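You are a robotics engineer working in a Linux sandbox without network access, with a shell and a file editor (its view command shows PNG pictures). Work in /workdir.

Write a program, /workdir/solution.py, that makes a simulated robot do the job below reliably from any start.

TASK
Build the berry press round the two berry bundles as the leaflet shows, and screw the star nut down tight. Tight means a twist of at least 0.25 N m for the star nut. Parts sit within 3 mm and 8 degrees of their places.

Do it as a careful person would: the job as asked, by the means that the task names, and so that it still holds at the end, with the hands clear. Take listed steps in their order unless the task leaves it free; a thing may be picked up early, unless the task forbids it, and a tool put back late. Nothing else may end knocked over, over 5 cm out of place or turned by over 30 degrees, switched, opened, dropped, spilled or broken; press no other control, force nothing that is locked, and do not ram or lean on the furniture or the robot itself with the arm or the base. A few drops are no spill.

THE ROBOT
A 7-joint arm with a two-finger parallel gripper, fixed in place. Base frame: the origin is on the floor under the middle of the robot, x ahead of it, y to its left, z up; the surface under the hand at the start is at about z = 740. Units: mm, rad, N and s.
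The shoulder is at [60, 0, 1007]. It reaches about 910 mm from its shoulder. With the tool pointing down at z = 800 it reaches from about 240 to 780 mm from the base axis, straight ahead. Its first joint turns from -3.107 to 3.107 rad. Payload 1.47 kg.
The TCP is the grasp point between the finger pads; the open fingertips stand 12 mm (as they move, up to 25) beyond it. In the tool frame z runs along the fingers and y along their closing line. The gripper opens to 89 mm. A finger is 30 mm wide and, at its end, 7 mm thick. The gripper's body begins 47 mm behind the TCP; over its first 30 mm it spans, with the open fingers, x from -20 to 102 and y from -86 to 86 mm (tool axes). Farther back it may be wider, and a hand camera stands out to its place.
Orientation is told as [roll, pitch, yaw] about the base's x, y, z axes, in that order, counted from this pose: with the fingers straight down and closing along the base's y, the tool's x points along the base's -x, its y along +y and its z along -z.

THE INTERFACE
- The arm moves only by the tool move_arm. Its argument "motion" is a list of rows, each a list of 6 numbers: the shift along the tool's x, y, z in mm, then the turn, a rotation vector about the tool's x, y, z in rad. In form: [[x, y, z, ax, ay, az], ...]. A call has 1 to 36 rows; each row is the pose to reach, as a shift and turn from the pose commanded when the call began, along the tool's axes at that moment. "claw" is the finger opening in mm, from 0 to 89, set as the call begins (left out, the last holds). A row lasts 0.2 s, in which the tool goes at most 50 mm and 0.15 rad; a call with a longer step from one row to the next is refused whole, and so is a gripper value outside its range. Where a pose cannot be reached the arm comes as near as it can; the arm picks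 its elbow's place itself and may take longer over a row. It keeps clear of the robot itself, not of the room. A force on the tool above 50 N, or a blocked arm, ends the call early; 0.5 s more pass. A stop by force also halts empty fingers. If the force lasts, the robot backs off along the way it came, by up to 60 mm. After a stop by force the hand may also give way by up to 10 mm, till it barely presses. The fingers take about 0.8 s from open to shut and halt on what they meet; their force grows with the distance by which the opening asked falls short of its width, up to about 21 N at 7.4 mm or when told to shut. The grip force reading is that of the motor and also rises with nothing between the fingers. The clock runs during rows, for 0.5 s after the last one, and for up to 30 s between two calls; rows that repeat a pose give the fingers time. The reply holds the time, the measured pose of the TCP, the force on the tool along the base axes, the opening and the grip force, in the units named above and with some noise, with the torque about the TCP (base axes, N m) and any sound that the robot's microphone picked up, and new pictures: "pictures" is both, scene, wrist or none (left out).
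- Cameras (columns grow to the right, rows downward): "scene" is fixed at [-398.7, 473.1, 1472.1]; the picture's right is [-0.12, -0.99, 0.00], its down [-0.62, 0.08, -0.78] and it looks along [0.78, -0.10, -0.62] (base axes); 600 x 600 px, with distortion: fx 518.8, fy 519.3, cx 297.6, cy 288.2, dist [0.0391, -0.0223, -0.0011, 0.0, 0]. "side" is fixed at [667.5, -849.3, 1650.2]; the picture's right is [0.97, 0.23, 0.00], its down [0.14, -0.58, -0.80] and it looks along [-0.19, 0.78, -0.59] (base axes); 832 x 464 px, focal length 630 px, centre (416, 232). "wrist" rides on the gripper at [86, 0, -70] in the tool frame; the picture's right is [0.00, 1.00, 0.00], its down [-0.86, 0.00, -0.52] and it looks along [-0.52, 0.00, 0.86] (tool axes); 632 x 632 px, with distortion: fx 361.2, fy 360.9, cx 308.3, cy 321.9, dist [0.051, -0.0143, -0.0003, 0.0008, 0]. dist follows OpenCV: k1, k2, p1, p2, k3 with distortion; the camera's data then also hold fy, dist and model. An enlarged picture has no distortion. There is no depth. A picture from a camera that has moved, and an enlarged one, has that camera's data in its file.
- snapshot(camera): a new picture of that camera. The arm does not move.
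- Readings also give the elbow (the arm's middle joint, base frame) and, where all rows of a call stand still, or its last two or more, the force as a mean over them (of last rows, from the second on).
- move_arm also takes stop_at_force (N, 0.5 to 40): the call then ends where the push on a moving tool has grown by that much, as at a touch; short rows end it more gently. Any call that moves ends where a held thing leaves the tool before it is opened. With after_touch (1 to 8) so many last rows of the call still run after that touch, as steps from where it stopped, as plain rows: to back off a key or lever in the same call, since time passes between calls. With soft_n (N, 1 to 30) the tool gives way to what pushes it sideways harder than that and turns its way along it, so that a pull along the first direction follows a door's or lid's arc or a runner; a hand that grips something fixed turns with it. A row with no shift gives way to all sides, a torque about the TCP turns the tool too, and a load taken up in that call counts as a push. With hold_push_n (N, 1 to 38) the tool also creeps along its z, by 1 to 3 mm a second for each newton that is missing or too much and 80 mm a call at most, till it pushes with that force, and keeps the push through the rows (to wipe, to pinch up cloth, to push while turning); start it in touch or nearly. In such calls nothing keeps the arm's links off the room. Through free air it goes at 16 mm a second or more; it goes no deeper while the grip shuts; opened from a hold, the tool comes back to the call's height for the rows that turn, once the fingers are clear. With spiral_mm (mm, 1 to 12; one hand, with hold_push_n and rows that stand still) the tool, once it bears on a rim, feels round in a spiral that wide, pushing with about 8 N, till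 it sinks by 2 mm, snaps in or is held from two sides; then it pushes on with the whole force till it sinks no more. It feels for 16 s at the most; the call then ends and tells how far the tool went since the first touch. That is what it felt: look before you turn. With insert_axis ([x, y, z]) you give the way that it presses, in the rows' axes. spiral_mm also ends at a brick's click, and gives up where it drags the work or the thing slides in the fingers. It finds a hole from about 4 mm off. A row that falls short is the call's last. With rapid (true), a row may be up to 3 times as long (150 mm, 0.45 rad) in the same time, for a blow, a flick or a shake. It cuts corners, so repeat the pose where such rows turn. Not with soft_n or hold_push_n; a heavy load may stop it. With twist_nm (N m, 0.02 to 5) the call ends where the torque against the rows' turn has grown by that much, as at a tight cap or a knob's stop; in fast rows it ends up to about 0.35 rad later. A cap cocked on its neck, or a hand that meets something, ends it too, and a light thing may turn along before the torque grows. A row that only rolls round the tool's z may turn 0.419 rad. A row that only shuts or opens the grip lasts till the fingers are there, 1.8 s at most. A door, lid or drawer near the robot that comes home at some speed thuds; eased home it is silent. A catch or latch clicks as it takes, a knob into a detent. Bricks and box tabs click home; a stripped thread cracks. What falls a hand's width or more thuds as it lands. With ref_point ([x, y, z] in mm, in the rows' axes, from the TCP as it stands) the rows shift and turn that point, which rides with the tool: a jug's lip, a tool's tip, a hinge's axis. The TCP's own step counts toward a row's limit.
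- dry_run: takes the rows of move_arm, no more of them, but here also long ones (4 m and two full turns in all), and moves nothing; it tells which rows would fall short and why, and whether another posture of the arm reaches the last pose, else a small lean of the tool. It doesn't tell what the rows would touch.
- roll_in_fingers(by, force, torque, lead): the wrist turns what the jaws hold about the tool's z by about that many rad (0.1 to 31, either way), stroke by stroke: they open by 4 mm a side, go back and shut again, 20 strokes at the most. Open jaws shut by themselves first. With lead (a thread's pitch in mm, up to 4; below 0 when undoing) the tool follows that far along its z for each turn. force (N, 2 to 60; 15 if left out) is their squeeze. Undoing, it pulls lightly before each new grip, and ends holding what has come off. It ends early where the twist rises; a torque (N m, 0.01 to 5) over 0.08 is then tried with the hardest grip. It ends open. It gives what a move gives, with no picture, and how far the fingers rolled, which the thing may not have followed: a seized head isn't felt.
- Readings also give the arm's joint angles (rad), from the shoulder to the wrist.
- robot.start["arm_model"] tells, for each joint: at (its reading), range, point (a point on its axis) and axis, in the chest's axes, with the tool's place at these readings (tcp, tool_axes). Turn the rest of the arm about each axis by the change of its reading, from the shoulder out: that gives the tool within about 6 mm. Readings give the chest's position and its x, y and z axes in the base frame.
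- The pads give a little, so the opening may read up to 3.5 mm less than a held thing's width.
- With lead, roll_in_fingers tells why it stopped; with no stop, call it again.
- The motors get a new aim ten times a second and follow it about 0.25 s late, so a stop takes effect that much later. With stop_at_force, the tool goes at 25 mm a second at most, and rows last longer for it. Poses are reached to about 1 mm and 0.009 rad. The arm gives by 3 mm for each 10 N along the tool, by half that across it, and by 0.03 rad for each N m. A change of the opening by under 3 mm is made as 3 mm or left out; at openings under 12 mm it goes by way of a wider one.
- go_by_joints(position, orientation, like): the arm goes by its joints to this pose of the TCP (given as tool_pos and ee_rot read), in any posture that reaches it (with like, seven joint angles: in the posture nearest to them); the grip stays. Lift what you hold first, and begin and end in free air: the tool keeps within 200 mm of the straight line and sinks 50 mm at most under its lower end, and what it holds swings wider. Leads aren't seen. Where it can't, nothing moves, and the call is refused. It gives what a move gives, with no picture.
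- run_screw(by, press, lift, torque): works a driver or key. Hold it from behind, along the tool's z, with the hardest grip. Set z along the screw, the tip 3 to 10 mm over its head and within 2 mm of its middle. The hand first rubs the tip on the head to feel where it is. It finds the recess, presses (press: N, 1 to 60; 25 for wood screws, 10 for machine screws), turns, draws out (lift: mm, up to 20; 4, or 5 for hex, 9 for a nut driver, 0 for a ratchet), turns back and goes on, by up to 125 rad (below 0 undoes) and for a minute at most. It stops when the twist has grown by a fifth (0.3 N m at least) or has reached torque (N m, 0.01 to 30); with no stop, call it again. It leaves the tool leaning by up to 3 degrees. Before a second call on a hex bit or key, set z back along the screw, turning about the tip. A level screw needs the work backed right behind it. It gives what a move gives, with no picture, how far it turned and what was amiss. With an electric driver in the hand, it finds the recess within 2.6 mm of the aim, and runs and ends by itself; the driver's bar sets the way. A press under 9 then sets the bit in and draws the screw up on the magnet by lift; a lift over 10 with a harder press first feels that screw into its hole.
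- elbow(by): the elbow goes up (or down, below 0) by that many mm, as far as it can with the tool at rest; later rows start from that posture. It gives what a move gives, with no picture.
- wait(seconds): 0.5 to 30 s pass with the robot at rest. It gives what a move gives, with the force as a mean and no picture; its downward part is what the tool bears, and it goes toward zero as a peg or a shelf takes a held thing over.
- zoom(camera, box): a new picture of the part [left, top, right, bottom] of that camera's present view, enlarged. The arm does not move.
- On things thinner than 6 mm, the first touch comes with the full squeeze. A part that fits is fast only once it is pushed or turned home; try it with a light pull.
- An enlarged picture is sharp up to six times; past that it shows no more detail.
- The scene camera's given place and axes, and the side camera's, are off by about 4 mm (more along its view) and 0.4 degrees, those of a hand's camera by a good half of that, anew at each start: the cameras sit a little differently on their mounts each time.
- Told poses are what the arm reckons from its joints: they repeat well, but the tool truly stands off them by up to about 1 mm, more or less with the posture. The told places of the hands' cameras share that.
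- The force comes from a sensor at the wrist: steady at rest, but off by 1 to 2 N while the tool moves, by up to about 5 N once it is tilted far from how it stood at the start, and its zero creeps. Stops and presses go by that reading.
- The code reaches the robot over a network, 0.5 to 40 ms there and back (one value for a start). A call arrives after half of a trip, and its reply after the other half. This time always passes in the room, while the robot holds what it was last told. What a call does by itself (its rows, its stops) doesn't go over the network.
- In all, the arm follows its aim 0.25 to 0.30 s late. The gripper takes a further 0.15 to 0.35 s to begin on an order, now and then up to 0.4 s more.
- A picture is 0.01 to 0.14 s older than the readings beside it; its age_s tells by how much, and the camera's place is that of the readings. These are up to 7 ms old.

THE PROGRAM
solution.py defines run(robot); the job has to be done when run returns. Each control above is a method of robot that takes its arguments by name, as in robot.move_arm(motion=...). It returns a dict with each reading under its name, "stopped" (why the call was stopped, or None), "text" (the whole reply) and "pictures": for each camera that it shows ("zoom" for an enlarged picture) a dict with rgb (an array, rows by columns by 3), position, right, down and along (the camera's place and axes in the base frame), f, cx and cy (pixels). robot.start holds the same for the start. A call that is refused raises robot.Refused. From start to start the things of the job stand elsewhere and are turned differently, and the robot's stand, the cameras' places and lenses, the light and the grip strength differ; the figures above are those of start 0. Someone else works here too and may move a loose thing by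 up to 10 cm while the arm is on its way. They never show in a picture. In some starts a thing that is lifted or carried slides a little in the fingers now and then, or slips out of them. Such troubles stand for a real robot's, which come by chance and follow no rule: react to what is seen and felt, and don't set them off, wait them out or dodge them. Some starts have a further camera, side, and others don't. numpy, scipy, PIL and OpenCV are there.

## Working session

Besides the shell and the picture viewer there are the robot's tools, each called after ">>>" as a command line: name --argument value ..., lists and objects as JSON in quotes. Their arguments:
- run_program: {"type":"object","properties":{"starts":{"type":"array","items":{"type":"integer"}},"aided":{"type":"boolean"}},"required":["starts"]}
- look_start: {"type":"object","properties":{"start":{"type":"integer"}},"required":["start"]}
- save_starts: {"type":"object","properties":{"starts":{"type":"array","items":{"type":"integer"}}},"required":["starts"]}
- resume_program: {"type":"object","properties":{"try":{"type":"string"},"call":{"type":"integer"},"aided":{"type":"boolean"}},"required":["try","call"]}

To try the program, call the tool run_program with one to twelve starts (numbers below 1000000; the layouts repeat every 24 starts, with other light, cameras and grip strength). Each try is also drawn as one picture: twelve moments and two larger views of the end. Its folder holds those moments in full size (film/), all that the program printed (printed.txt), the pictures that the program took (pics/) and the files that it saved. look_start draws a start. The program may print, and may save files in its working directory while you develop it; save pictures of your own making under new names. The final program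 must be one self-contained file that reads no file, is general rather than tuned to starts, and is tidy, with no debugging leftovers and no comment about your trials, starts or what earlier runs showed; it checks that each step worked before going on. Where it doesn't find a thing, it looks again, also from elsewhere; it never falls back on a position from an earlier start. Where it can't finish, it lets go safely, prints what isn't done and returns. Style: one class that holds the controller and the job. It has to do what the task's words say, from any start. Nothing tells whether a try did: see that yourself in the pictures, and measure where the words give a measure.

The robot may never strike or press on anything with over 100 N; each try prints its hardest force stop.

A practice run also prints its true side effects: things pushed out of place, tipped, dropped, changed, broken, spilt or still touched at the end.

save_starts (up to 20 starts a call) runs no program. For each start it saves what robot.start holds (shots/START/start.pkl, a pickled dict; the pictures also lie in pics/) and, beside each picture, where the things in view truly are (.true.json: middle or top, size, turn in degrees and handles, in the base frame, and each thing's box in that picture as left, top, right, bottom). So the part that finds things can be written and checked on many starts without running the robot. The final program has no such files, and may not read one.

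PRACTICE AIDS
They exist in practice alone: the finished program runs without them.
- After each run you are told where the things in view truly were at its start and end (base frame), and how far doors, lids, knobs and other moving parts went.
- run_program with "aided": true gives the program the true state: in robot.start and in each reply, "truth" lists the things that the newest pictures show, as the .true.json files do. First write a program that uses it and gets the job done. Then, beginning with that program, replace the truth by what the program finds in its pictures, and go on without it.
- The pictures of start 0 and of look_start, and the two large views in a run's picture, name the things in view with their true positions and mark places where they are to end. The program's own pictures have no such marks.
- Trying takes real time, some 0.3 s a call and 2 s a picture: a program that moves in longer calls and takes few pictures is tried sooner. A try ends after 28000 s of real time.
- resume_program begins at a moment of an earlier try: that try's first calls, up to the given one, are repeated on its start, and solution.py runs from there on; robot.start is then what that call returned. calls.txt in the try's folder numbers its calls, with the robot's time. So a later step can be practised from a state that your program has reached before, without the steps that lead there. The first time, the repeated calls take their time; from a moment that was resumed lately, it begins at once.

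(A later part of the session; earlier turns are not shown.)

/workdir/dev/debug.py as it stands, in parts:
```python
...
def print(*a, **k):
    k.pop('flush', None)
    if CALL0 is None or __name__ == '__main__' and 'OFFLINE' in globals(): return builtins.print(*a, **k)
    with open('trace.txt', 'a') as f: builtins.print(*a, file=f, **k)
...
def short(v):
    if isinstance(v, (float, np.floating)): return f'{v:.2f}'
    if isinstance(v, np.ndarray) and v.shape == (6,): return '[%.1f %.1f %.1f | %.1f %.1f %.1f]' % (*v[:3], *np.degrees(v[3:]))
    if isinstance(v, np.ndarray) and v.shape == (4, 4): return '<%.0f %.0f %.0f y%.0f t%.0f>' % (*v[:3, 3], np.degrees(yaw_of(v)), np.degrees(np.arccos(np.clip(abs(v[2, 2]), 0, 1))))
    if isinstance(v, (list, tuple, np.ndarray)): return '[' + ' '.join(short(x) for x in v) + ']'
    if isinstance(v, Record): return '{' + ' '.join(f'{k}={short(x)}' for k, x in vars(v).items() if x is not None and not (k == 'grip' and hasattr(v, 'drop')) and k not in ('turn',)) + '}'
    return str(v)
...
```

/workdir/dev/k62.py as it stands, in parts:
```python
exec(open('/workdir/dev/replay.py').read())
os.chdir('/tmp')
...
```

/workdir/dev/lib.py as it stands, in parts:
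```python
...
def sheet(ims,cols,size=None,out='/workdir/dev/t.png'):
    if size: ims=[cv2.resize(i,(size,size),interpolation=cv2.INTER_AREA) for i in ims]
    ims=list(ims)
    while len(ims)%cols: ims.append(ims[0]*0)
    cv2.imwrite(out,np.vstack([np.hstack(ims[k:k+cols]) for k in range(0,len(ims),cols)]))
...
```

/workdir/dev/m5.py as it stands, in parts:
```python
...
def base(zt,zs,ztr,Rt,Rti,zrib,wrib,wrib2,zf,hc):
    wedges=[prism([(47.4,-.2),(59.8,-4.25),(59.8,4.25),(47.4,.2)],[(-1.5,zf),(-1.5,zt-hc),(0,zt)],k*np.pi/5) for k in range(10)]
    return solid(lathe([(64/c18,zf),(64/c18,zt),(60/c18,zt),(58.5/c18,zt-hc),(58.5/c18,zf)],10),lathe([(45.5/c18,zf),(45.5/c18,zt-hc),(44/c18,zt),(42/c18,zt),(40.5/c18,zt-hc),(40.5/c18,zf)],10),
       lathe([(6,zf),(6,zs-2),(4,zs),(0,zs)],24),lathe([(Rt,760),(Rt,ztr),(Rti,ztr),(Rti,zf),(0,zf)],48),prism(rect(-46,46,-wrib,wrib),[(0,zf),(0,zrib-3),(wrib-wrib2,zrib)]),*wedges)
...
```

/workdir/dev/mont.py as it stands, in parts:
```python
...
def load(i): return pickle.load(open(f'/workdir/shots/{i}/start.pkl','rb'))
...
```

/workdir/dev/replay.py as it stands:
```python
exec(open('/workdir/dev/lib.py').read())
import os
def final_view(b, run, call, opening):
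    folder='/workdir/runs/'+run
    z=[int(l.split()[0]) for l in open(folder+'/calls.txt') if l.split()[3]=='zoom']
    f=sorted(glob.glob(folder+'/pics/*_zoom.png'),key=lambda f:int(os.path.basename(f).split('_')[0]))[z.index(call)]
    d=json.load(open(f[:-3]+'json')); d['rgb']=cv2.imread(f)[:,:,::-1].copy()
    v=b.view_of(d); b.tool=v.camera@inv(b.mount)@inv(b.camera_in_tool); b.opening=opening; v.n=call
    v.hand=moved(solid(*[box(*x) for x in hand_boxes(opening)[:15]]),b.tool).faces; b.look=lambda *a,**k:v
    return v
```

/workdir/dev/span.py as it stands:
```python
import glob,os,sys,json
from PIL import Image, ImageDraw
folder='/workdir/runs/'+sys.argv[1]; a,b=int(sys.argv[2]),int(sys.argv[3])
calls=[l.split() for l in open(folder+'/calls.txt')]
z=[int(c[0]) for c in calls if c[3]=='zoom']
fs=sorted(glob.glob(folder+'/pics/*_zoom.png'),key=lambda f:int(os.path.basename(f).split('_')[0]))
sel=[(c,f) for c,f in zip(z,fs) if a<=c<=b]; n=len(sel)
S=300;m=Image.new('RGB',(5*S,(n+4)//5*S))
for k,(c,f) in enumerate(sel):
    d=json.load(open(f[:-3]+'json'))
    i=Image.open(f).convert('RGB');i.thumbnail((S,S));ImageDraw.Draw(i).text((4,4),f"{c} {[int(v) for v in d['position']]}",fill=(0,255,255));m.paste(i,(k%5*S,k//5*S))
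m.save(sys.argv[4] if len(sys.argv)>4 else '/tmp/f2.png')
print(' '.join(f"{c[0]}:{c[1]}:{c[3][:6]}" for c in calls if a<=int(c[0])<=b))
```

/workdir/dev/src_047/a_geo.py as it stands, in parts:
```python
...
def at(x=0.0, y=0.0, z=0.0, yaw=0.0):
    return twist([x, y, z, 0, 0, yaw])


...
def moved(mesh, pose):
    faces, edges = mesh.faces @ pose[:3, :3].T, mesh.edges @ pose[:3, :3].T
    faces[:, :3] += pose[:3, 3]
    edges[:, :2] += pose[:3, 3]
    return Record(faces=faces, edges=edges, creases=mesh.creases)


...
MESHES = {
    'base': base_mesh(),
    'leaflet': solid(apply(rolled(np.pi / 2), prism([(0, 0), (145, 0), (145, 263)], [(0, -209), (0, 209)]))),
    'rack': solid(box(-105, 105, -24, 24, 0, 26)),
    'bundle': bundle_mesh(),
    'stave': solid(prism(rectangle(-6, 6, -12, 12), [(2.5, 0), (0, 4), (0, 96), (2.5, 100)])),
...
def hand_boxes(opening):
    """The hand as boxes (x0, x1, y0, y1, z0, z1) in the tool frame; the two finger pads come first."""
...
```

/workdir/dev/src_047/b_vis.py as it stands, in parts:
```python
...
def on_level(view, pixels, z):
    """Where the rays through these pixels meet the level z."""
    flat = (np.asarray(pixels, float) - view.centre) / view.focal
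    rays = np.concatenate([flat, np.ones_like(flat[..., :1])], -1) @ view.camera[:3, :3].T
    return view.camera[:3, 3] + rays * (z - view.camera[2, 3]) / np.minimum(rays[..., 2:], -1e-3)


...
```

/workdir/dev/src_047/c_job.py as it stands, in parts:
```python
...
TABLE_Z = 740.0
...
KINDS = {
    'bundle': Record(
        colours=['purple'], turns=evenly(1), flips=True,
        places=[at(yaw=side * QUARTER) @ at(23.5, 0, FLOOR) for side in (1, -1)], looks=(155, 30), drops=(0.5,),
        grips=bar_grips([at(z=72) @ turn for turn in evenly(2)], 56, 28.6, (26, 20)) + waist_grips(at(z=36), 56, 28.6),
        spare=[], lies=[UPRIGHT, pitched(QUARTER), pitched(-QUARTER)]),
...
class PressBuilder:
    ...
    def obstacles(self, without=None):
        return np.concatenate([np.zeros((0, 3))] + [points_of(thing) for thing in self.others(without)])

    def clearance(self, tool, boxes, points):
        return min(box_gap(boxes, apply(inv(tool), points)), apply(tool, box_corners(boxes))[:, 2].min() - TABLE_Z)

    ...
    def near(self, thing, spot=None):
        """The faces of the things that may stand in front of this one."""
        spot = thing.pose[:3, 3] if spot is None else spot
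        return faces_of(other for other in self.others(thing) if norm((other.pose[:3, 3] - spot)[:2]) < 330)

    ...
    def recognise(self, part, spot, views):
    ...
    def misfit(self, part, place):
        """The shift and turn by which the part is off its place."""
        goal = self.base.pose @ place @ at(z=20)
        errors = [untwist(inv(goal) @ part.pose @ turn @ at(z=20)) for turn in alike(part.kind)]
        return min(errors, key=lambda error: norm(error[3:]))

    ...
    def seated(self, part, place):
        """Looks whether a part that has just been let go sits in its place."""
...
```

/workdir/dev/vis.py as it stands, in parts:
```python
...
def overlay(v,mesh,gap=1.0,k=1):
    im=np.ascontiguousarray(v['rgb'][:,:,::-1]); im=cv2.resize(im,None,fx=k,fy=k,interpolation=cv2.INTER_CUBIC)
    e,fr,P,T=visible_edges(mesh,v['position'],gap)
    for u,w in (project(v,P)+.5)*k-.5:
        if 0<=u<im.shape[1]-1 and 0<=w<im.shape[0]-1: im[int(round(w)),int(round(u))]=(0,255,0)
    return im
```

View /workdir/runs/047_start321/film.png

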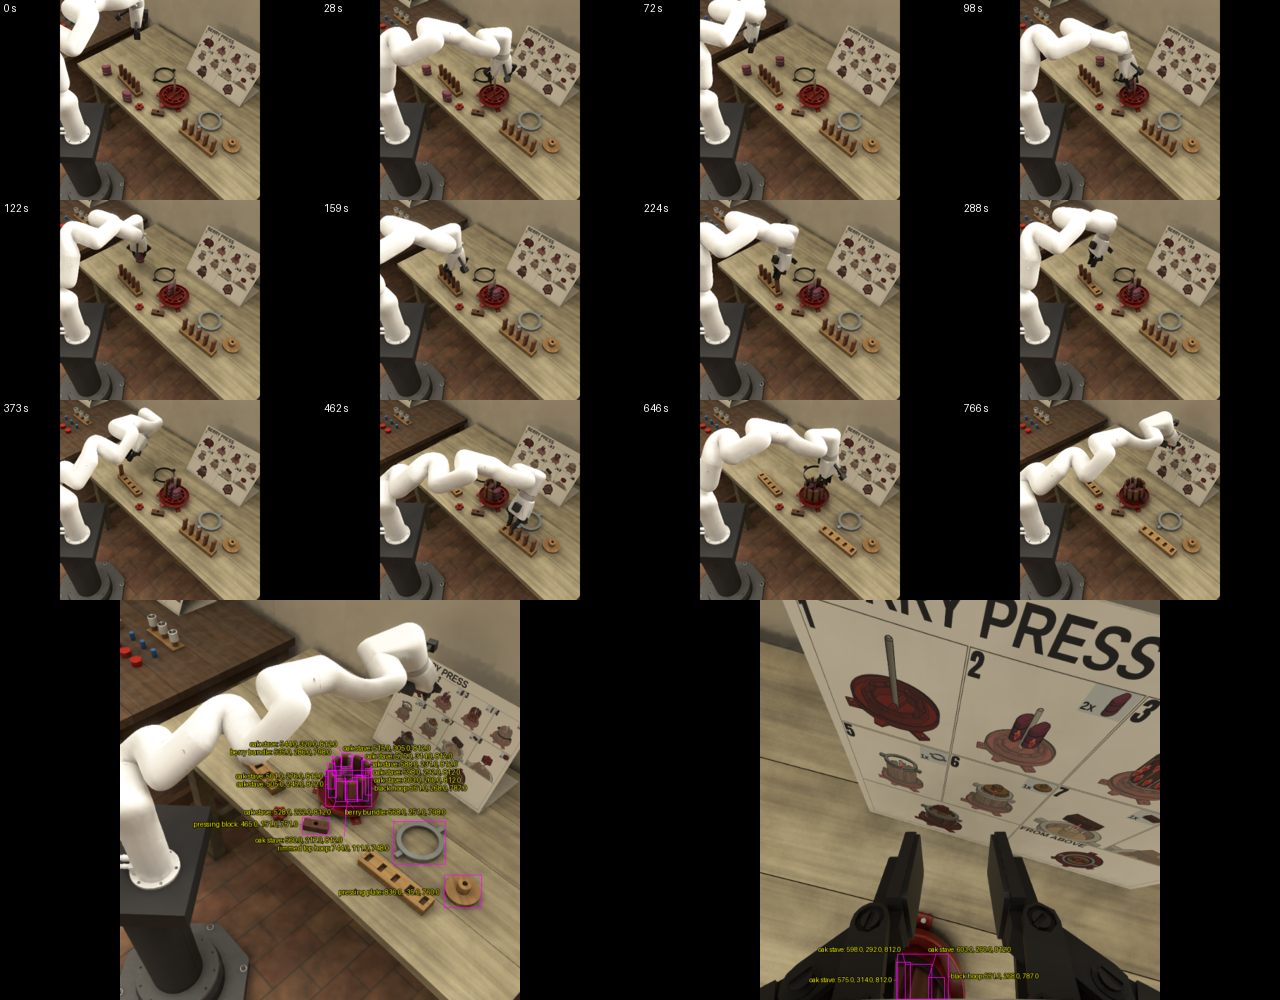

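```bash
cd /workdir && python dev/span.py 047_start321 378 443 /tmp/f2.png; cat dev/lib.py
```

```text
378:608.6:go_by_ 379:609.6:wait 380:609.6:zoom 381:613.5:go_by_ 382:614.7:move_a 383:615.7:wait 384:615.7:zoom 385:616.7:move_a 386:619.2:move_a 387:620.2:wait 388:620.2:zoom 389:621.5:move_a 390:623.6:move_a 391:627.8:move_a 392:633.1:move_a 393:638.5:move_a 394:643.8:move_a 395:646.5:move_a 396:647.5:wait 397:647.5:zoom 398:649.2:move_a 399:652.0:move_a 400:653.0:wait 401:653.0:zoom 402:654.7:move_a 403:662.4:move_a 404:663.5:move_a 405:665.0:move_a 406:666.0:wait 407:666.0:zoom 408:671.1:move_a 409:673.0:go_by_ 410:674.0:wait 411:674.0:zoom 412:675.4:go_by_ 413:676.4:wait 414:676.4:zoom 415:680.0:go_by_ 416:681.0:wait 417:681.0:zoom 418:683.9:go_by_ 419:684.9:wait 420:684.9:zoom 421:702.1:go_by_ 422:703.1:wait 423:703.1:zoom 424:706.1:go_by_ 425:707.1:wait 426:707.1:zoom 427:713.2:go_by_ 428:714.2:wait 429:714.2:zoom 430:731.1:go_by_ 431:732.1:wait 432:732.1:zoom 433:734.8:go_by_ 434:735.8:wait 435:735.8:zoom 436:742.4:go_by_ 437:743.4:wait 438:743.4:zoom 439:758.3:go_by_ 440:759.3:wait 441:759.3:zoom 442:762.9:move_a 443:765.8:move_a
import sys,pickle,json,glob,time
exec(''.join(open(f'/workdir/src/{n}.py').read() for n in ('a_geo','b_vis','c_job')))
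CALL0=0;STATE='';OFFLINE=1
exec(open('/workdir/dev/debug.py').read())
def load(run,n):
    """-> (builder in that state, view)"""
    d=pickle.load(open(f'/workdir/runs/{run}/v{n:04d}.pkl','rb')); b=builder(d['state']); b.tool=d['tool']; b.opening=d['opening']; rgb=d['rgb']
    v=Record(rgb=rgb,camera=d['camera'],focal=d['focal'],centre=d['centre'],tone=cv2.GaussianBlur(np.log(rgb.astype(np.float32)+20),(0,0),0.8),tint=tint_of(rgb)-b.table_tint,open=np.ones(rgb.shape[:2],np.float32),truth=d['truth'],n=n)
    v.hand=moved(solid(*[box(*x) for x in hand_boxes(b.opening)[:15]]),b.tool).faces; b.look=lambda *a,**k:v; b.robot=Record(n=n,t=0,truth=d['truth'])
    return b,v
def builder(state):
    if isinstance(state,str): state=open('/workdir/runs/'+state,'rb').read()
    b=Debug.__new__(Debug); d=pickle.loads(state); f,c=d.pop('lens_'); vars(b).update(d); b.lens=Record(focal=f,centre=c); b.robot=Record(n=0,t=0,truth=None)
    for t in b.things: t.last_pose=getattr(t,'last_pose',None); t.views=[]; t.put_off=getattr(t,'put_off',False); t.leeway=getattr(t,"leeway",2.5)
    return b
def overlay(v,meshes,k=1,blockers=np.zeros((0,4,3)),gap=1.0):
    im=cv2.resize(np.ascontiguousarray(v.rgb[:,:,::-1]),None,fx=k,fy=k,interpolation=cv2.INTER_CUBIC)
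    for m in meshes:
        P,_=visible_edges(m,v.camera[:3,3],blockers,gap)
        for u,w in (project(v,P)+.5)*k-.5:
            if 0<=u<im.shape[1]-1 and 0<=w<im.shape[0]-1: im[int(round(w)):int(round(w))+2,int(round(u)):int(round(u))+2]=(0,255,0)
    return im
def sheet(ims,cols,size=None,out='/workdir/dev/t.png'):
    if size: ims=[cv2.resize(i,(size,size),interpolation=cv2.INTER_AREA) for i in ims]
    ims=list(ims)
    while len(ims)%cols: ims.append(ims[0]*0)
    cv2.imwrite(out,np.vstack([np.hstack(ims[k:k+cols]) for k in range(0,len(ims),cols)]))
def truth(s):
    out={}
    for f in glob.glob(f'/workdir/shots/{s%24}/pics/*.true.json'):
        for t in json.load(open(f))['things']:
            if t['name'] in NAMES: out[(t['name'],*t['centre'])]=(NAMES[t['name']],at(t['centre'][0],t['centre'][1],t['foot_top_z'][0],np.radians(t['yaw'])))
    return list(out.values())
```

View /tmp/f2.png

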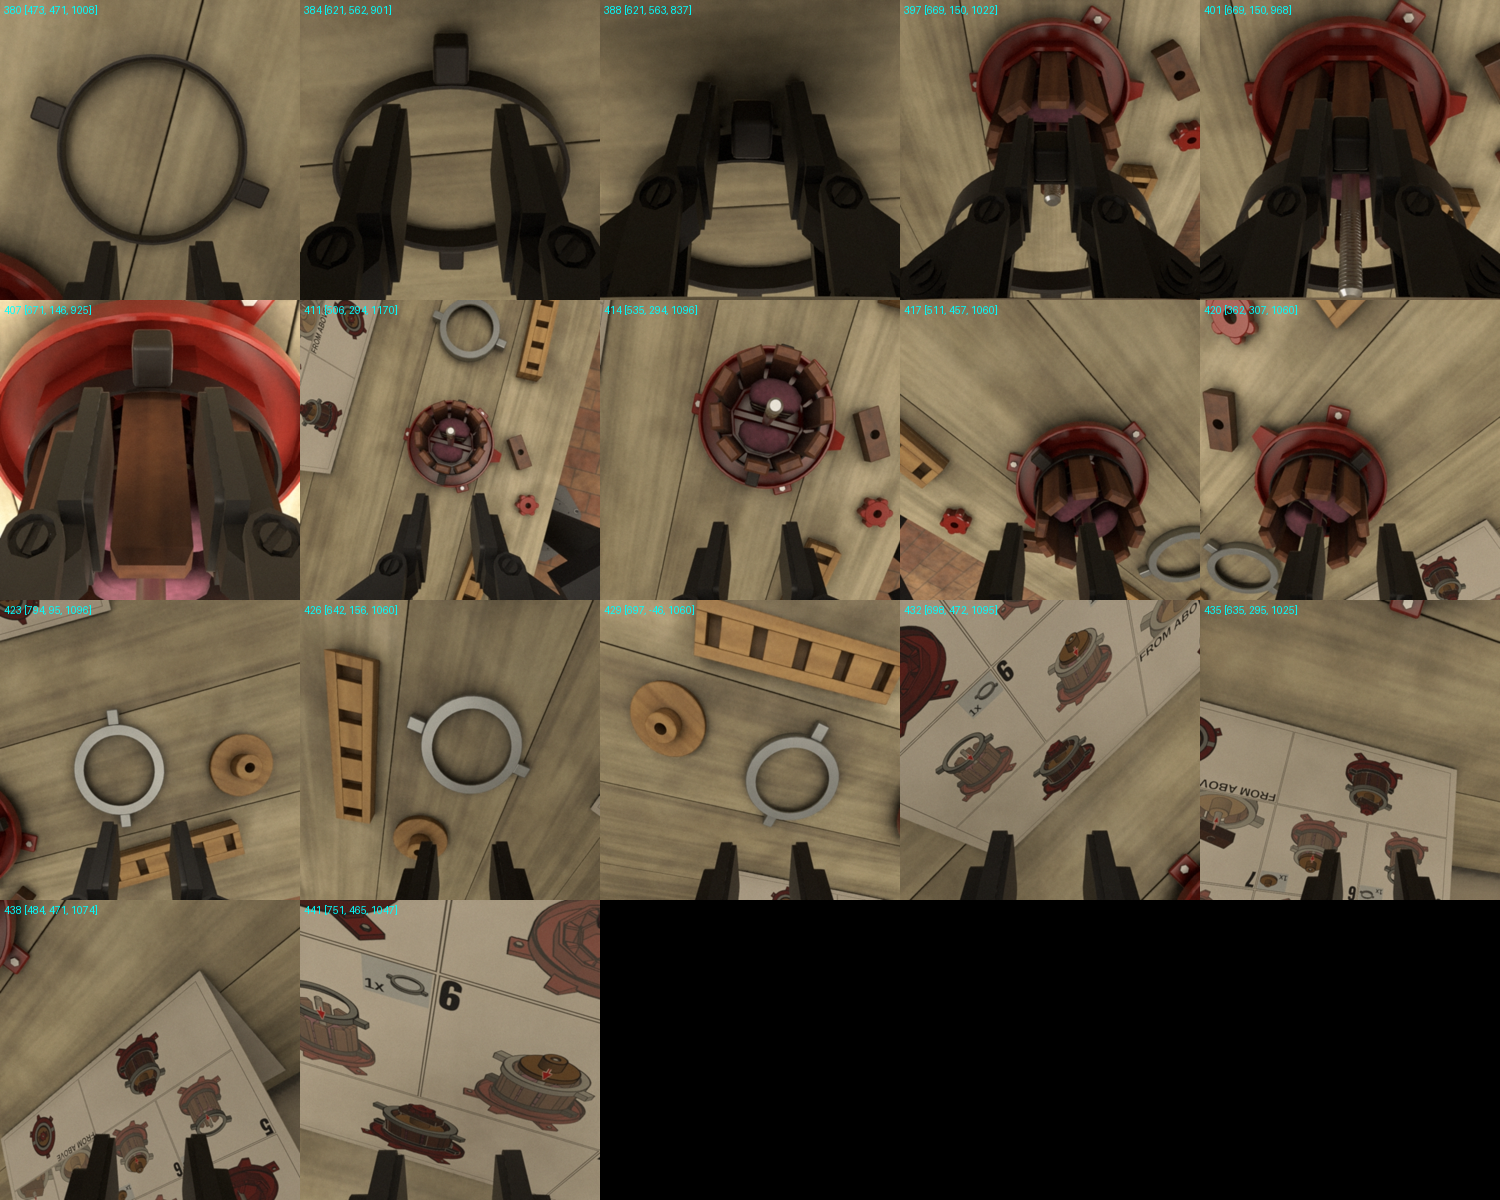

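```bash
cd /workdir && ls dev/m_*; cat dev/debug.py; cat dev/build.py; for f in dev/m_full.py dev/m_all.py; do [ -f $f ] && echo "== $f" && cat $f; done; ls runs | tail -30 | tr '\n' ' '
```

```text
dev/m_3st.py
dev/m_a.png
dev/m_all.py
dev/m_b.png
dev/m_drop.py
dev/m_drop2.py
dev/m_lose.py
dev/m_near.py
dev/m_nut.py
dev/m_plate.py
dev/m_r233.py
dev/m_short.py
dev/m_slide.py
dev/m_survey.py
dev/m_tumble.py
dev/m_x1.py


import pickle, time, base64, traceback, builtins
def print(*a, **k):
    k.pop('flush', None)
    if CALL0 is None or __name__ == '__main__' and 'OFFLINE' in globals(): return builtins.print(*a, **k)
    with open('trace.txt', 'a') as f: builtins.print(*a, file=f, **k)
np.set_printoptions(suppress=True, linewidth=220, precision=2)
NAMES = {'berry bundle': 'bundle', 'oak stave': 'stave', 'black hoop': 'black hoop', 'rimmed top hoop': 'top hoop', 'pressing plate': 'plate', 'pressing block': 'block'}
def yaw_of(pose): return np.arctan2(pose[1, 0], pose[0, 0])
def short(v):
    if isinstance(v, (float, np.floating)): return f'{v:.2f}'
    if isinstance(v, np.ndarray) and v.shape == (6,): return '[%.1f %.1f %.1f | %.1f %.1f %.1f]' % (*v[:3], *np.degrees(v[3:]))
    if isinstance(v, np.ndarray) and v.shape == (4, 4): return '<%.0f %.0f %.0f y%.0f t%.0f>' % (*v[:3, 3], np.degrees(yaw_of(v)), np.degrees(np.arccos(np.clip(abs(v[2, 2]), 0, 1))))
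    if isinstance(v, (list, tuple, np.ndarray)): return '[' + ' '.join(short(x) for x in v) + ']'
    if isinstance(v, Record): return '{' + ' '.join(f'{k}={short(x)}' for k, x in vars(v).items() if x is not None and not (k == 'grip' and hasattr(v, 'drop')) and k not in ('turn',)) + '}'
    return str(v)
class Counted:
    def __init__(s, robot): s.r = robot; s.n = CALL0; s.start = robot.start; s.Refused = robot.Refused; s.truth = None; s.t = 0
    def __getattr__(s, name):
        def call(**kw):
            s.n += 1
            try: r = getattr(s.r, name)(**kw)
            except s.Refused as e: print(f'  #{s.n} REFUSED', name, str(e)[:200]); raise
            if r.get('truth'): s.truth = r['truth']
            s.t = r.get('time', s.t)
            if r.get('stopped'): print(f'  #{s.n} STOP', name, str(r['stopped'])[:150], r.get('ft_force'))
            for k in r:
                if 'sound' in k or 'hear' in k: print(f'  #{s.n} SOUND', r[k])
            if name == 'roll_in_fingers' and 'fingers rolled' not in r:
                print('KEYS', list(r)); r['fingers rolled'] = float(r['text'].split('fingers rolled:')[1].split()[0])
            return r
        return call
class Debug(PressBuilder):
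    shots = 0
    def view_of(self, picture):
        v = super().view_of(picture); v.rgb = picture['rgb']; return v
    def look(self, *a, **k):
        v = super().look(*a, **k); self.shots += 1; v.n = self.robot.n; v.tool = self.tool; v.opening = self.opening
        pickle.dump(dict(rgb=v.rgb, camera=v.camera, focal=v.focal, centre=v.centre, tool=self.tool, opening=self.opening, state=self.state(), truth=self.robot.truth), open(f'v{v.n:04d}.pkl', 'wb'))
        return v
    def state(self):
        keep = [(t, getattr(t, 'views', [])) for t in self.things]
        for t, _ in keep: t.views = []
        try: return self.state_()
        finally:
            for t, v in keep: t.views = v
    def state_(self):
        return pickle.dumps({k: v for k, v in vars(self).items() if k not in ('robot', 'reading', 'lens', 'tool', 'opening') and not callable(v)} | dict(lens_=(self.lens.focal, self.lens.centre)))
    def trace(self, tag, thing=None, view=None, pose=None, **named):
        line = f'#{self.robot.n} t{self.robot.t:.0f} {tag} {thing.kind if thing else ""} ' + ' '.join(f'{k}={short(v)}' for k, v in named.items())
        if view is not None and pose is not None:
            if tag in ('inspect', 'found', 'surveyed'): line += ' ' + short(pose)
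            if self.robot.truth and thing.kind in NAMES.values():
                mid = apply(pose, UP * MESHES[thing.kind].faces[:, :3, 2].max() / 2)
                c = [t for t in self.robot.truth if NAMES.get(t['name']) == thing.kind]
                if c:
                    t = min(c, key=lambda t: norm(mid - t['centre'])); line += f" | err {short(mid - t['centre'])} yaw {np.degrees(wrapped(2*(yaw_of(pose)-np.radians(t['yaw'])))/2 if thing.kind != 'bundle' else wrapped(yaw_of(pose)-np.radians(t['yaw']))):.0f} tilt {t['tilt']}/{np.degrees(np.arccos(np.clip(pose[2, 2], -1, 1))):.0f}"
            im = getattr(view, 'im', None)
            if im is None: im = view.im = np.ascontiguousarray(view.rgb[:, :, ::-1]); cv2.putText(im, f'{view.n} {tag}', (4, 18), 0, .6, (0, 255, 255), 2)
            P, _ = visible_edges(moved(MESHES[thing.kind], pose), view.camera[:3, 3], np.concatenate([view.hand, self.near(thing, pose[:3, 3])]), 1.5)
            for u, w in project(view, P): cv2.circle(im, (int(round(np.clip(u, -9, 999))), int(round(np.clip(w, -9, 999)))), 1 if tag != 'base' else 0, (0, 255, 0) if tag != 'base' else (255, 255, 0), -1)
            cv2.imwrite(f'o{view.n:04d}.jpg', im)
        print(line, flush=True)
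    def fit_next(self, kind):
        open(f's{self.robot.n:04d}.pkl', 'wb').write(self.state()); print(f'== #{self.robot.n} {kind} cpu {time.process_time():.0f}')
        return super().fit_next(kind)
def run(robot):
    r = Counted(robot)
    if STATE:
        b = Debug.__new__(Debug); d = pickle.loads(base64.b64decode(STATE)); f, c = d.pop('lens_'); vars(b).update(d); b.robot = r
        b.lens = Record(focal=f, centre=c, tone=np.zeros((632, 632, 3))); b.note(robot.start)
    else:
        b = Debug(r)
    try: main(b); builtins.print('DONE')
    except Exception as e: print(traceback.format_exc()); builtins.print('FAILED', repr(e))
    open('s_end.pkl', 'wb').write(b.state())
"""build.py final | build.py MAINFILE [try call]"""
import sys,base64
src=''.join(open(f'/workdir/src/{n}.py').read() for n in ('a_geo','b_vis','c_job'))
if sys.argv[1]=='final':
    import re
    src=re.sub(r'(?m)^ *self\.trace\(.*\n','',src).replace("    def trace(self, *items, **named):\n        pass\n\n",'')
    assert 'trace' not in src
else:
    state,call='',0
    if len(sys.argv)>2:
        call=int(sys.argv[3]); state=base64.b64encode(open(f'/workdir/runs/{sys.argv[2]}/'+(sys.argv[4] if len(sys.argv)>4 else f's{call:04d}.pkl'),'rb').read()).decode()
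    src+=open('/workdir/dev/debug.py').read()+f'\nSTATE={state!r}\nCALL0={call}\n'+open(sys.argv[1]).read()
open('/workdir/solution.py','w').write(src)
== dev/m_all.py
def main(b):
    if not STATE: b.survey(); print('mount', short(untwist(b.mount)), 'base', untwist(b.base.pose)[[0,1,2]], np.degrees(yaw_of(b.base.pose)))
    b.build()
044_start288 044_start290 044_start293 044_start297 045_start300 045_start301 045_start302 045_start303 045_start304 045_start305 045_start306 045_start307 045_start308 045_start309 045_start310 045_start311 046_start304 046_start305 047_start312 047_start313 047_start314 047_start315 047_start316 047_start317 047_start318 047_start319 047_start320 047_start321 047_start322 047_start323 
```

```bash
cd /workdir && python dev/build.py dev/m_all.py
```

```text
(no output)
```

>>> run_program --starts '[321]' --aided true

```text
start 321: the program ran to its end; ended at 958 s after 485 calls; force stops 0; side effects: none; picture: runs/048_start321/film.png
truly, at the start (base frame, mm): berry bundle middle [284.0, 240.0, 776.0], turned -113.0 degrees; berry bundle middle [134.0, 454.0, 776.0], turned -77.0 degrees; oak stave middle [230.0, 430.0, 798.0], turned -51.0 degrees; oak stave middle [258.0, 396.0, 798.0], turned -51.0 degrees; oak stave middle [286.0, 362.0, 798.0], turned -51.0 degrees; oak stave middle [314.0, 328.0, 798.0], turned -51.0 degrees; oak stave middle [342.0, 294.0, 798.0], turned -51.0 degrees; oak stave middle [606.0, 42.0, 798.0], turned -43.0 degrees; oak stave middle [638.0, 12.0, 798.0], turned -43.0 degrees; oak stave middle [670.0, -18.0, 798.0], turned -43.0 degrees; oak stave middle [703.0, -48.0, 798.0], turned -43.0 degrees; oak stave middle [735.0, -78.0, 798.0], turned -43.0 degrees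; black hoop middle [491.0, 461.0, 747.0], turned 38.0 degrees; rimmed top hoop middle [744.0, 111.0, 748.0], turned 36.0 degrees; pressing plate middle [836.0, -35.0, 760.0], turned -79.0 degrees; pressing block middle [465.0, 151.0, 751.0], turned -11.0 degrees
truly, at the end (base frame, mm): berry bundle middle [568.0, 252.0, 798.0], turned -45.0 degrees; berry bundle middle [535.0, 285.0, 798.0], turned 135.0 degrees; oak stave middle [505.0, 245.0, 812.0], turned -153.0 degrees; oak stave middle [501.0, 277.0, 812.0], turned 171.0 degrees; oak stave middle [515.0, 305.0, 812.0], turned -45.0 degrees; oak stave middle [543.0, 320.0, 812.0], turned -81.0 degrees; oak stave middle [575.0, 314.0, 812.0], turned -117.0 degrees; oak stave middle [528.0, 222.0, 812.0], turned 63.0 degrees; oak stave middle [560.0, 217.0, 812.0], turned 100.0 degrees; oak stave middle [588.0, 232.0, 812.0], turned -45.0 degrees; oak stave middle [603.0, 260.0, 812.0], turned -9.0 degrees; oak stave middle [597.0, 292.0, 812.0], turned 27.0 degrees; black hoop middle [551.0, 268.0, 787.0], turned -45.0 degrees; rimmed top hoop middle [551.0, 269.0, 857.0], turned 136.0 degrees; pressing plate middle [552.0, 268.0, 854.0], turned -31.0 degrees; pressing block middle [552.0, 268.0, 885.0], turned -45.0 degrees
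DONE
```

```bash
cd /workdir && cp dev/final_047.py solution.py; R=$(ls -d runs/*_start321 | tail -1); echo $R; grep -n "black hoop" $R/trace.txt | cut -c1-250; tail -12 $R/trace.txt | cut -c1-250
```

```text
runs/048_start321
7:#21 t28 surveyed black hoop score=0.92 all=[0.90 0.90 0.90 0.92] <492 461 740 y38 t0> | err [1.42 -0.34 0.00] yaw 0 tilt 0/0
170:== #349 black hoop cpu 130
171:#352 t567 inspect black hoop quality=0.85 share=0.92 <491 460 739 y38 t0> | err [0.44 -1.14 -0.96] yaw 0 tilt 0/0
172:#352 t567 plan black hoop plan=[<80 0 27 y-0 t0> 16 base 0.50 4.99]
173:#356 t573 confirm black hoop quality=0.86 mean=0.82 | err [0.35 -1.18 -0.51] yaw 0 tilt 0/0
174:#360 t577 confirm black hoop quality=0.92 mean=0.85 | err [0.33 -1.17 -0.51] yaw 0 tilt 0/0
175:#361 t578 gripped black hoop width=16 opening=16.00 force=20.00
176:#369 t605 held black hoop quality=0.81 slid=[0.4 0.4 0.5 | -0.0 -0.7 -0.1] | err [0.20 -0.42 0.81] yaw 0 tilt 0/1
178:#373 t611 held black hoop quality=0.85 slid=[0.2 0.4 -1.3 | -0.4 1.8 0.0] | err [0.35 -1.33 0.04] yaw 0 tilt 1/2
180:#375 t620 lowered black hoop left=[-0.53 -0.12 -0.15] force=[0.30 -0.50 -1.80]
181:#379 t624 seated black hoop quality=0.93 off=[-0.1 -0.7 0.6 | -0.1 0.0 0.3] | err [0.39 -0.76 0.70] yaw 0 tilt 0/0
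#474 t777 lowered nut left=[0.08 -0.21 -0.46] force=[0.30 -0.50 -1.60]
  #475 STOP move_arm stopped in row 7: the force on the tool changed by as much as was asked; the commanded pose now lies on the row's line, as far along as the tool got [0.5, -0.4, -2.1]
#476 t786 turned nut h=165.13 angle=4.95 moment=[0.11 0.26 0.05]
  #477 STOP move_arm stopped in row 12: the force on the tool changed by as much as was asked; the commanded pose now lies on the row's line, as far along as the tool got [0.2, -1.0, -3.9]
#477 t789 pulled nut rise=0.00 force=[0.20 -1.00 -3.90]
#479 t842 rolled  by=12.57 z=194.90 stopped=None
#480 t895 rolled  by=12.57 z=192.70 stopped=None
  #481 STOP roll_in_fingers the twist at the wrist rose to the torque asked for [0.3, -0.5, -0.3]
#481 t943 rolled  by=7.58 z=192.20 stopped=the twist at the wrist rose to the torque asked for
  #482 STOP roll_in_fingers the twist at the wrist rose to the torque asked for [0.0, -0.3, -0.6]
#482 t955 rolled  by=0.00 z=192.20 stopped=the twist at the wrist rose to the torque asked for
#485 t958 nut nut quality=0.96 off=[0.4 -0.2 156.4 | -0.0 -0.1 59.8]
```

```bash
cd /workdir && cat > dev/k70.py <<'E'
exec(open('/workdir/dev/replay.py').read())
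b,v0=load('048_start321',379)
part=[t for t in b.things if t.kind=='black hoop'][0]; place=KINDS['black hoop'].places[0]
b.trace=lambda tag,*a,**k:print(tag,{n:short(x) for n,x in k.items()})
print('debug',b.seated(part,place), b.opening, short(b.tool)); ims=[overlay(v0,[moved(MESHES[part.kind],part.pose)],1,np.concatenate([v0.hand,b.near(part)]))]
import json
def rgb(run,call):
    folder='/workdir/runs/'+run
    z=[int(l.split()[0]) for l in open(folder+'/calls.txt') if l.split()[3]=='zoom']
    f=sorted(glob.glob(folder+'/pics/*_zoom.png'),key=lambda f:int(os.path.basename(f).split('_')[0]))[z.index(call)]
    return cv2.imread(f)[:,:,::-1].copy()
v=final_view(b,'047_start321',407,b.opening); v.rgb=rgb('047_start321',407)
for pl in (place,place@at(yaw=np.pi)):
    print('final',b.seated(part,pl),short(b.tool), short(b.misfit(part,place)))
ims.append(overlay(v,[moved(MESHES[part.kind],part.pose)],1,np.concatenate([v.hand,b.near(part)])))
sheet(ims,2,700,'/tmp/f3.png')
print('route', b.clearance(b.tool,hand_boxes(b.opening),b.obstacles()))
E
python dev/k70.py
```

```text
seated {'quality': '0.93', 'off': '[0.1 0.7 0.6 | 0.1 -0.0 0.3]'}
debug True 25.7 <608 210 856 y-45 t1>
seated {'quality': '0.79', 'off': '[0.8 0.3 -1.6 | -0.8 -0.2 -0.2]'}
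final True <609 209 858 y-45 t2> [0.8 0.6 -1.6 | -0.8 -0.2 -0.2]
seated {'quality': '0.79', 'off': '[-0.8 -0.3 -1.6 | 0.8 0.2 -0.2]'}
final True <609 209 858 y-45 t2> [0.8 0.6 -1.6 | -0.8 -0.2 -0.2]
route 7.70690736403173
```

View /tmp/f3.png

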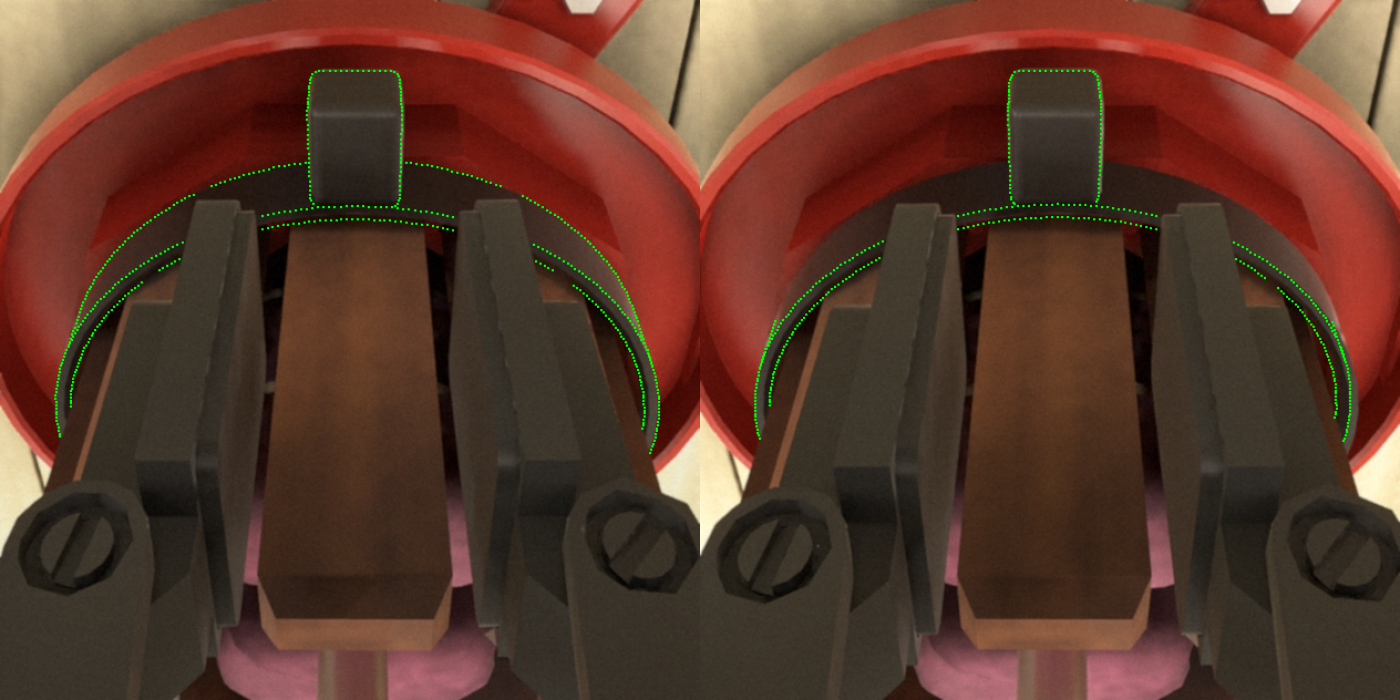

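```bash
cd /workdir && cat > dev/k71.py <<'E'
exec(open('/workdir/dev/replay.py').read())
R='047_start321'
def rgb(run,call):
    folder='/workdir/runs/'+run
    z=[int(l.split()[0]) for l in open(folder+'/calls.txt') if l.split()[3]=='zoom']
    f=sorted(glob.glob(folder+'/pics/*_zoom.png'),key=lambda f:int(os.path.basename(f).split('_')[0]))[z.index(call)]
    return cv2.imread(f)[:,:,::-1].copy()
def fv(b,n):
    v=final_view(b,R,n,25.7); v.rgb=rgb(R,n); return v
b,v0=load('048_start321',379)
part=[t for t in b.things if t.kind=='black hoop'][0]; place=KINDS['black hoop'].places[0]
got={}; b.trace=lambda tag,*a,**k:got.update(k)
rng=np.random.default_rng(0); base=b.base.pose; poses=[t.pose for t in b.things]
v=fv(b,407)
for k in range(12):
    e=at(*rng.normal(0,.3,3))
    for t,p in zip(b.things,poses): t.pose=e@p
    print(short(e[:3,3]),b.seated(part,place),short(got['quality']),short(b.misfit(part,place)))
for t,p in zip(b.things,poses): t.pose=p
ims=[]
b.trace=lambda tag,*a,**k:print(tag,{n:short(x) for n,x in k.items()})
for calls,spot in (((414,417,420),b.base.pose[:3,3]),((432,435,438),None)):
    views=[fv(b,n) for n in calls]
    if spot is None:
        P=np.array([on_level(v,[v.tone.shape[1]/2]*2,TABLE_Z+35) for v in views]); print(P); spot=P.mean(0)
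    part.last_pose=b.base.pose@place; part.pose=None
    seen={}
    b.trace=lambda tag,p,view,pose,**k:(print(tag,{n:short(x) for n,x in k.items()},short(pose)),seen.update(pose=pose))
    print(b.recognise(part,spot,views))
    ims+=[overlay(v,[moved(MESHES[part.kind],seen['pose'])],1,np.concatenate([v.hand,b.near(part,spot)])) for v in views]
print('leaflet',[short(t.pose) for t in b.things if t.kind=='leaflet'])
sheet(ims,3,500,'/tmp/f3.png')
E
python dev/k71.py; grep -n "leaflet" src/a_geo.py; sed -n 130,222p src/b_vis.py
```

```text
[0.04 -0.04 0.19] True 0.82 [0.7 0.6 -1.7 | -0.9 -0.6 -0.2]
[0.03 -0.16 0.11] True 0.83 [0.5 0.7 -1.6 | -1.1 -0.2 -0.1]
[0.39 0.28 -0.21] True 0.78 [1.0 1.0 -1.4 | -0.7 -0.2 -0.3]
[-0.38 -0.19 0.01] True 0.85 [0.0 0.5 -1.2 | -1.0 -0.3 -0.0]
[-0.70 -0.07 -0.37] True 0.84 [-0.1 0.3 -1.1 | -1.1 -0.4 -0.1]
[-0.22 -0.16 -0.09] True 0.83 [0.2 0.6 -1.4 | -1.1 -0.2 -0.1]
[0.12 0.31 -0.04] False 0.77 [1.4 0.5 -1.3 | -0.1 -0.6 17.9]
[0.41 -0.20 0.11] True 0.73 [1.1 0.8 -1.7 | -0.8 0.2 -0.2]
[0.27 0.03 -0.22] True 0.77 [1.0 0.7 -1.3 | -0.7 -0.1 -0.2]
[-0.28 -0.14 0.07] True 0.83 [0.1 0.6 -1.3 | -1.1 -0.3 -0.0]
[-0.30 -0.06 -0.05] True 0.83 [0.2 0.6 -1.4 | -1.1 -0.3 -0.1]
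[0.16 0.06 0.11] True 0.78 [0.9 0.7 -1.7 | -0.7 -0.2 -0.3]
found {'quality': '0.64', 'share': '-0.15'} <552 267 778 y135 t1>
False
[[740.08 473.84 775.  ]
 [725.71 413.75 775.  ]
 [711.43 471.79 775.  ]]
found {'quality': '0.68', 'share': '0.55'} <760 495 804 y-49 t40>
True
leaflet ['<771 372 740 y43 t0>']
1:"""Builds the berry press in the leaflet's order and screws the star nut tight.
181:    'leaflet': solid(apply(rolled(np.pi / 2), prism([(0, 0), (145, 0), (145, 263)], [(0, -209), (0, 209)]))),
    return np.array(list(product(*(np.arange(-span, span + 0.01, step) for span in spans)))) @ axes.T


# Shades of each colour from lit to dark, as log red/green, log blue/green and log green over the table's.
SHADES = {
    'table': [(0, 0, 0.2), (0, 0, -0.35)],
    'paper': [(-0.025, 0.095, 0.35), (-0.02, 0.09, -0.2)],
    'purple': [(0.40, 0.37, -0.4), (0.50, 0.30, -1.2), (0.40, 0.20, -1.5), (0.22, 0.14, -0.8)],
    'brown': [(0.12, 0.09, -0.35), (0.22, -0.02, -0.5), (0.31, -0.12, -0.9), (0.37, -0.20, -1.3), (0.24, -0.12, -1.4)],
    'tan': [(0.15, -0.14, 0.05), (0.17, -0.17, -0.4), (0.23, -0.30, -0.85)],
    'red': [(0.12, 0.18, -0.2), (0.40, 0.16, -0.6), (0.70, 0.11, -1.05), (1.0, 0.03, -1.5), (1.5, -0.05, -2.5)],
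    'black': [(0, 0.12, -0.9), (0.01, 0.02, -0.75), (0.03, -0.02, -1.8)],
    'grey': [(-0.095, 0.19, 0.3), (-0.09, 0.17, -0.2), (-0.035, 0.05, -0.6)],
}


def tint_of(rgb):
    red, green, blue = cv2.split(np.log(cv2.GaussianBlur(rgb.astype(np.float32), (0, 0), 1.0) + 6))
    return np.dstack([red - green, blue - green, green])


def likeness(tint, colours):
    """From -1 to 1: how much more the tints look like one of these colours than like any other."""
    scale = np.array([0.035, 0.035, 0.25], np.float32)
    own, other = np.full(tint.shape[:-1], 99.0, np.float32), np.full(tint.shape[:-1], 5.0, np.float32)
    for colour, shades in SHADES.items():
        shades = np.array(shades, np.float32) / scale
        nearest = own if colour in colours else other
        for first, run in zip(shades, np.diff(shades, axis=0)):
            offset = tint / scale - first
            offset -= np.clip(offset @ run / (run @ run), 0, 1)[..., None] * run
            np.minimum(nearest, norm(offset, axis=-1) + (0 if colour in (*colours, 'table') else 1.5), out=nearest)
    return np.clip((other - own) / 1.5, -1, 1)


def level_grid(centre, half, step):
    """A square of points on the level of its centre; columns run along x and rows along y."""
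    line = np.arange(-round(half / step), round(half / step) + 1) * step
    x, y = np.meshgrid(line, line)
    return np.dstack([x, y, 0 * x]) + centre


def evidence(view, grid, colours):
    """The likeness on a grid; zero where the view has nothing to tell."""
    pixels = project(view, grid)
    return likeness(sampled(view.tint, pixels), colours) * sampled(view.open, pixels)


def outline_search(views, mesh, colours, poses, radius, step):
    """Slides the outlines of a mesh over the views; the poses share one place. Gives score and best pose."""
    corners = [apply(pose, mesh.faces[:, :3]) for pose in poses]
    centre = (corners[0].min((0, 1)) + corners[0].max((0, 1))) / 2
    reach = round(radius / step)
    scores = np.zeros((len(poses), 2 * reach + 1, 2 * reach + 1), np.float32)
    rim = np.ones((2 * round(4 / step) + 1,) * 2, np.uint8)
    for view in views:
        eye = view.camera[:3, 3]
        cast = [(eye + (c - eye) * (eye[2] - centre[2]) / np.maximum(eye[2] - c[..., 2:], 20) - centre)[..., :2] / step
                for c in corners]
        half = min(int(np.abs(cast).max()) + len(rim), 250)
        seen = evidence(view, level_grid(centre, (half + reach) * step, step), colours)
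        if not seen.any():
            continue
        for score, triangles in zip(scores, cast):
            inside = filled(triangles + half, (2 * half + 1,) * 2)
            around = cv2.dilate(inside, rim) - inside
            score += cv2.matchTemplate(seen, inside / np.float32(inside.sum() + 1), cv2.TM_CCORR)
            score -= cv2.matchTemplate(np.maximum(seen, 0), around / np.float32(around.sum() + 1), cv2.TM_CCORR)
    best, row, column = np.unravel_index(scores.argmax(), scores.shape)
    return scores.max(), shifted(poses[best], [(column - reach) * step, (row - reach) * step, 0])


def tumble_search(views, votes, points, spot):
    """Poses, in any attitude above a spot, at which the points fall on high votes in all the views; the best first."""
    random = np.random.default_rng(0)
    centre = (points.min(0) + points.max(0)) / 2
    points = random.choice(points, 120) - centre

    def scores(turns, places):
        placed = points @ turns.as_matrix().transpose(0, 2, 1) + places[:, None]
        seen = np.array([sampled(vote, project(view, placed)) for view, vote in zip(views, votes)])
        return (seen.min(0) + seen.mean(0)).mean(1) - np.maximum(spot[2] - placed[..., 2].min(1), 0) / 10

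    turns = Rotation.from_quat(random.normal(size=(8000, 4)))
    places = spot + random.uniform([-50, -50, 5], [50, 50, 80], (8000, 3))
    best = np.argsort(-scores(turns, places))[:50]
    for size in 12 * 0.75 ** np.arange(10):
        steps = random.normal(0, size, (5000, 6)) * (np.arange(5000) % 100 > 0)[:, None]
        turns = Rotation.from_rotvec(steps[:, 3:] / 35) * turns[np.repeat(best, 100)]
        places = places[np.repeat(best, 100)] + steps[:, :3]
        score = scores(turns, places)
        best = score.reshape(50, 100).argmax(1) + 100 * np.arange(50)
    return [twist(np.r_[places[k], turns[k].as_rotvec()]) @ at(*-centre) for k in best[np.argsort(-score[best])]]
```

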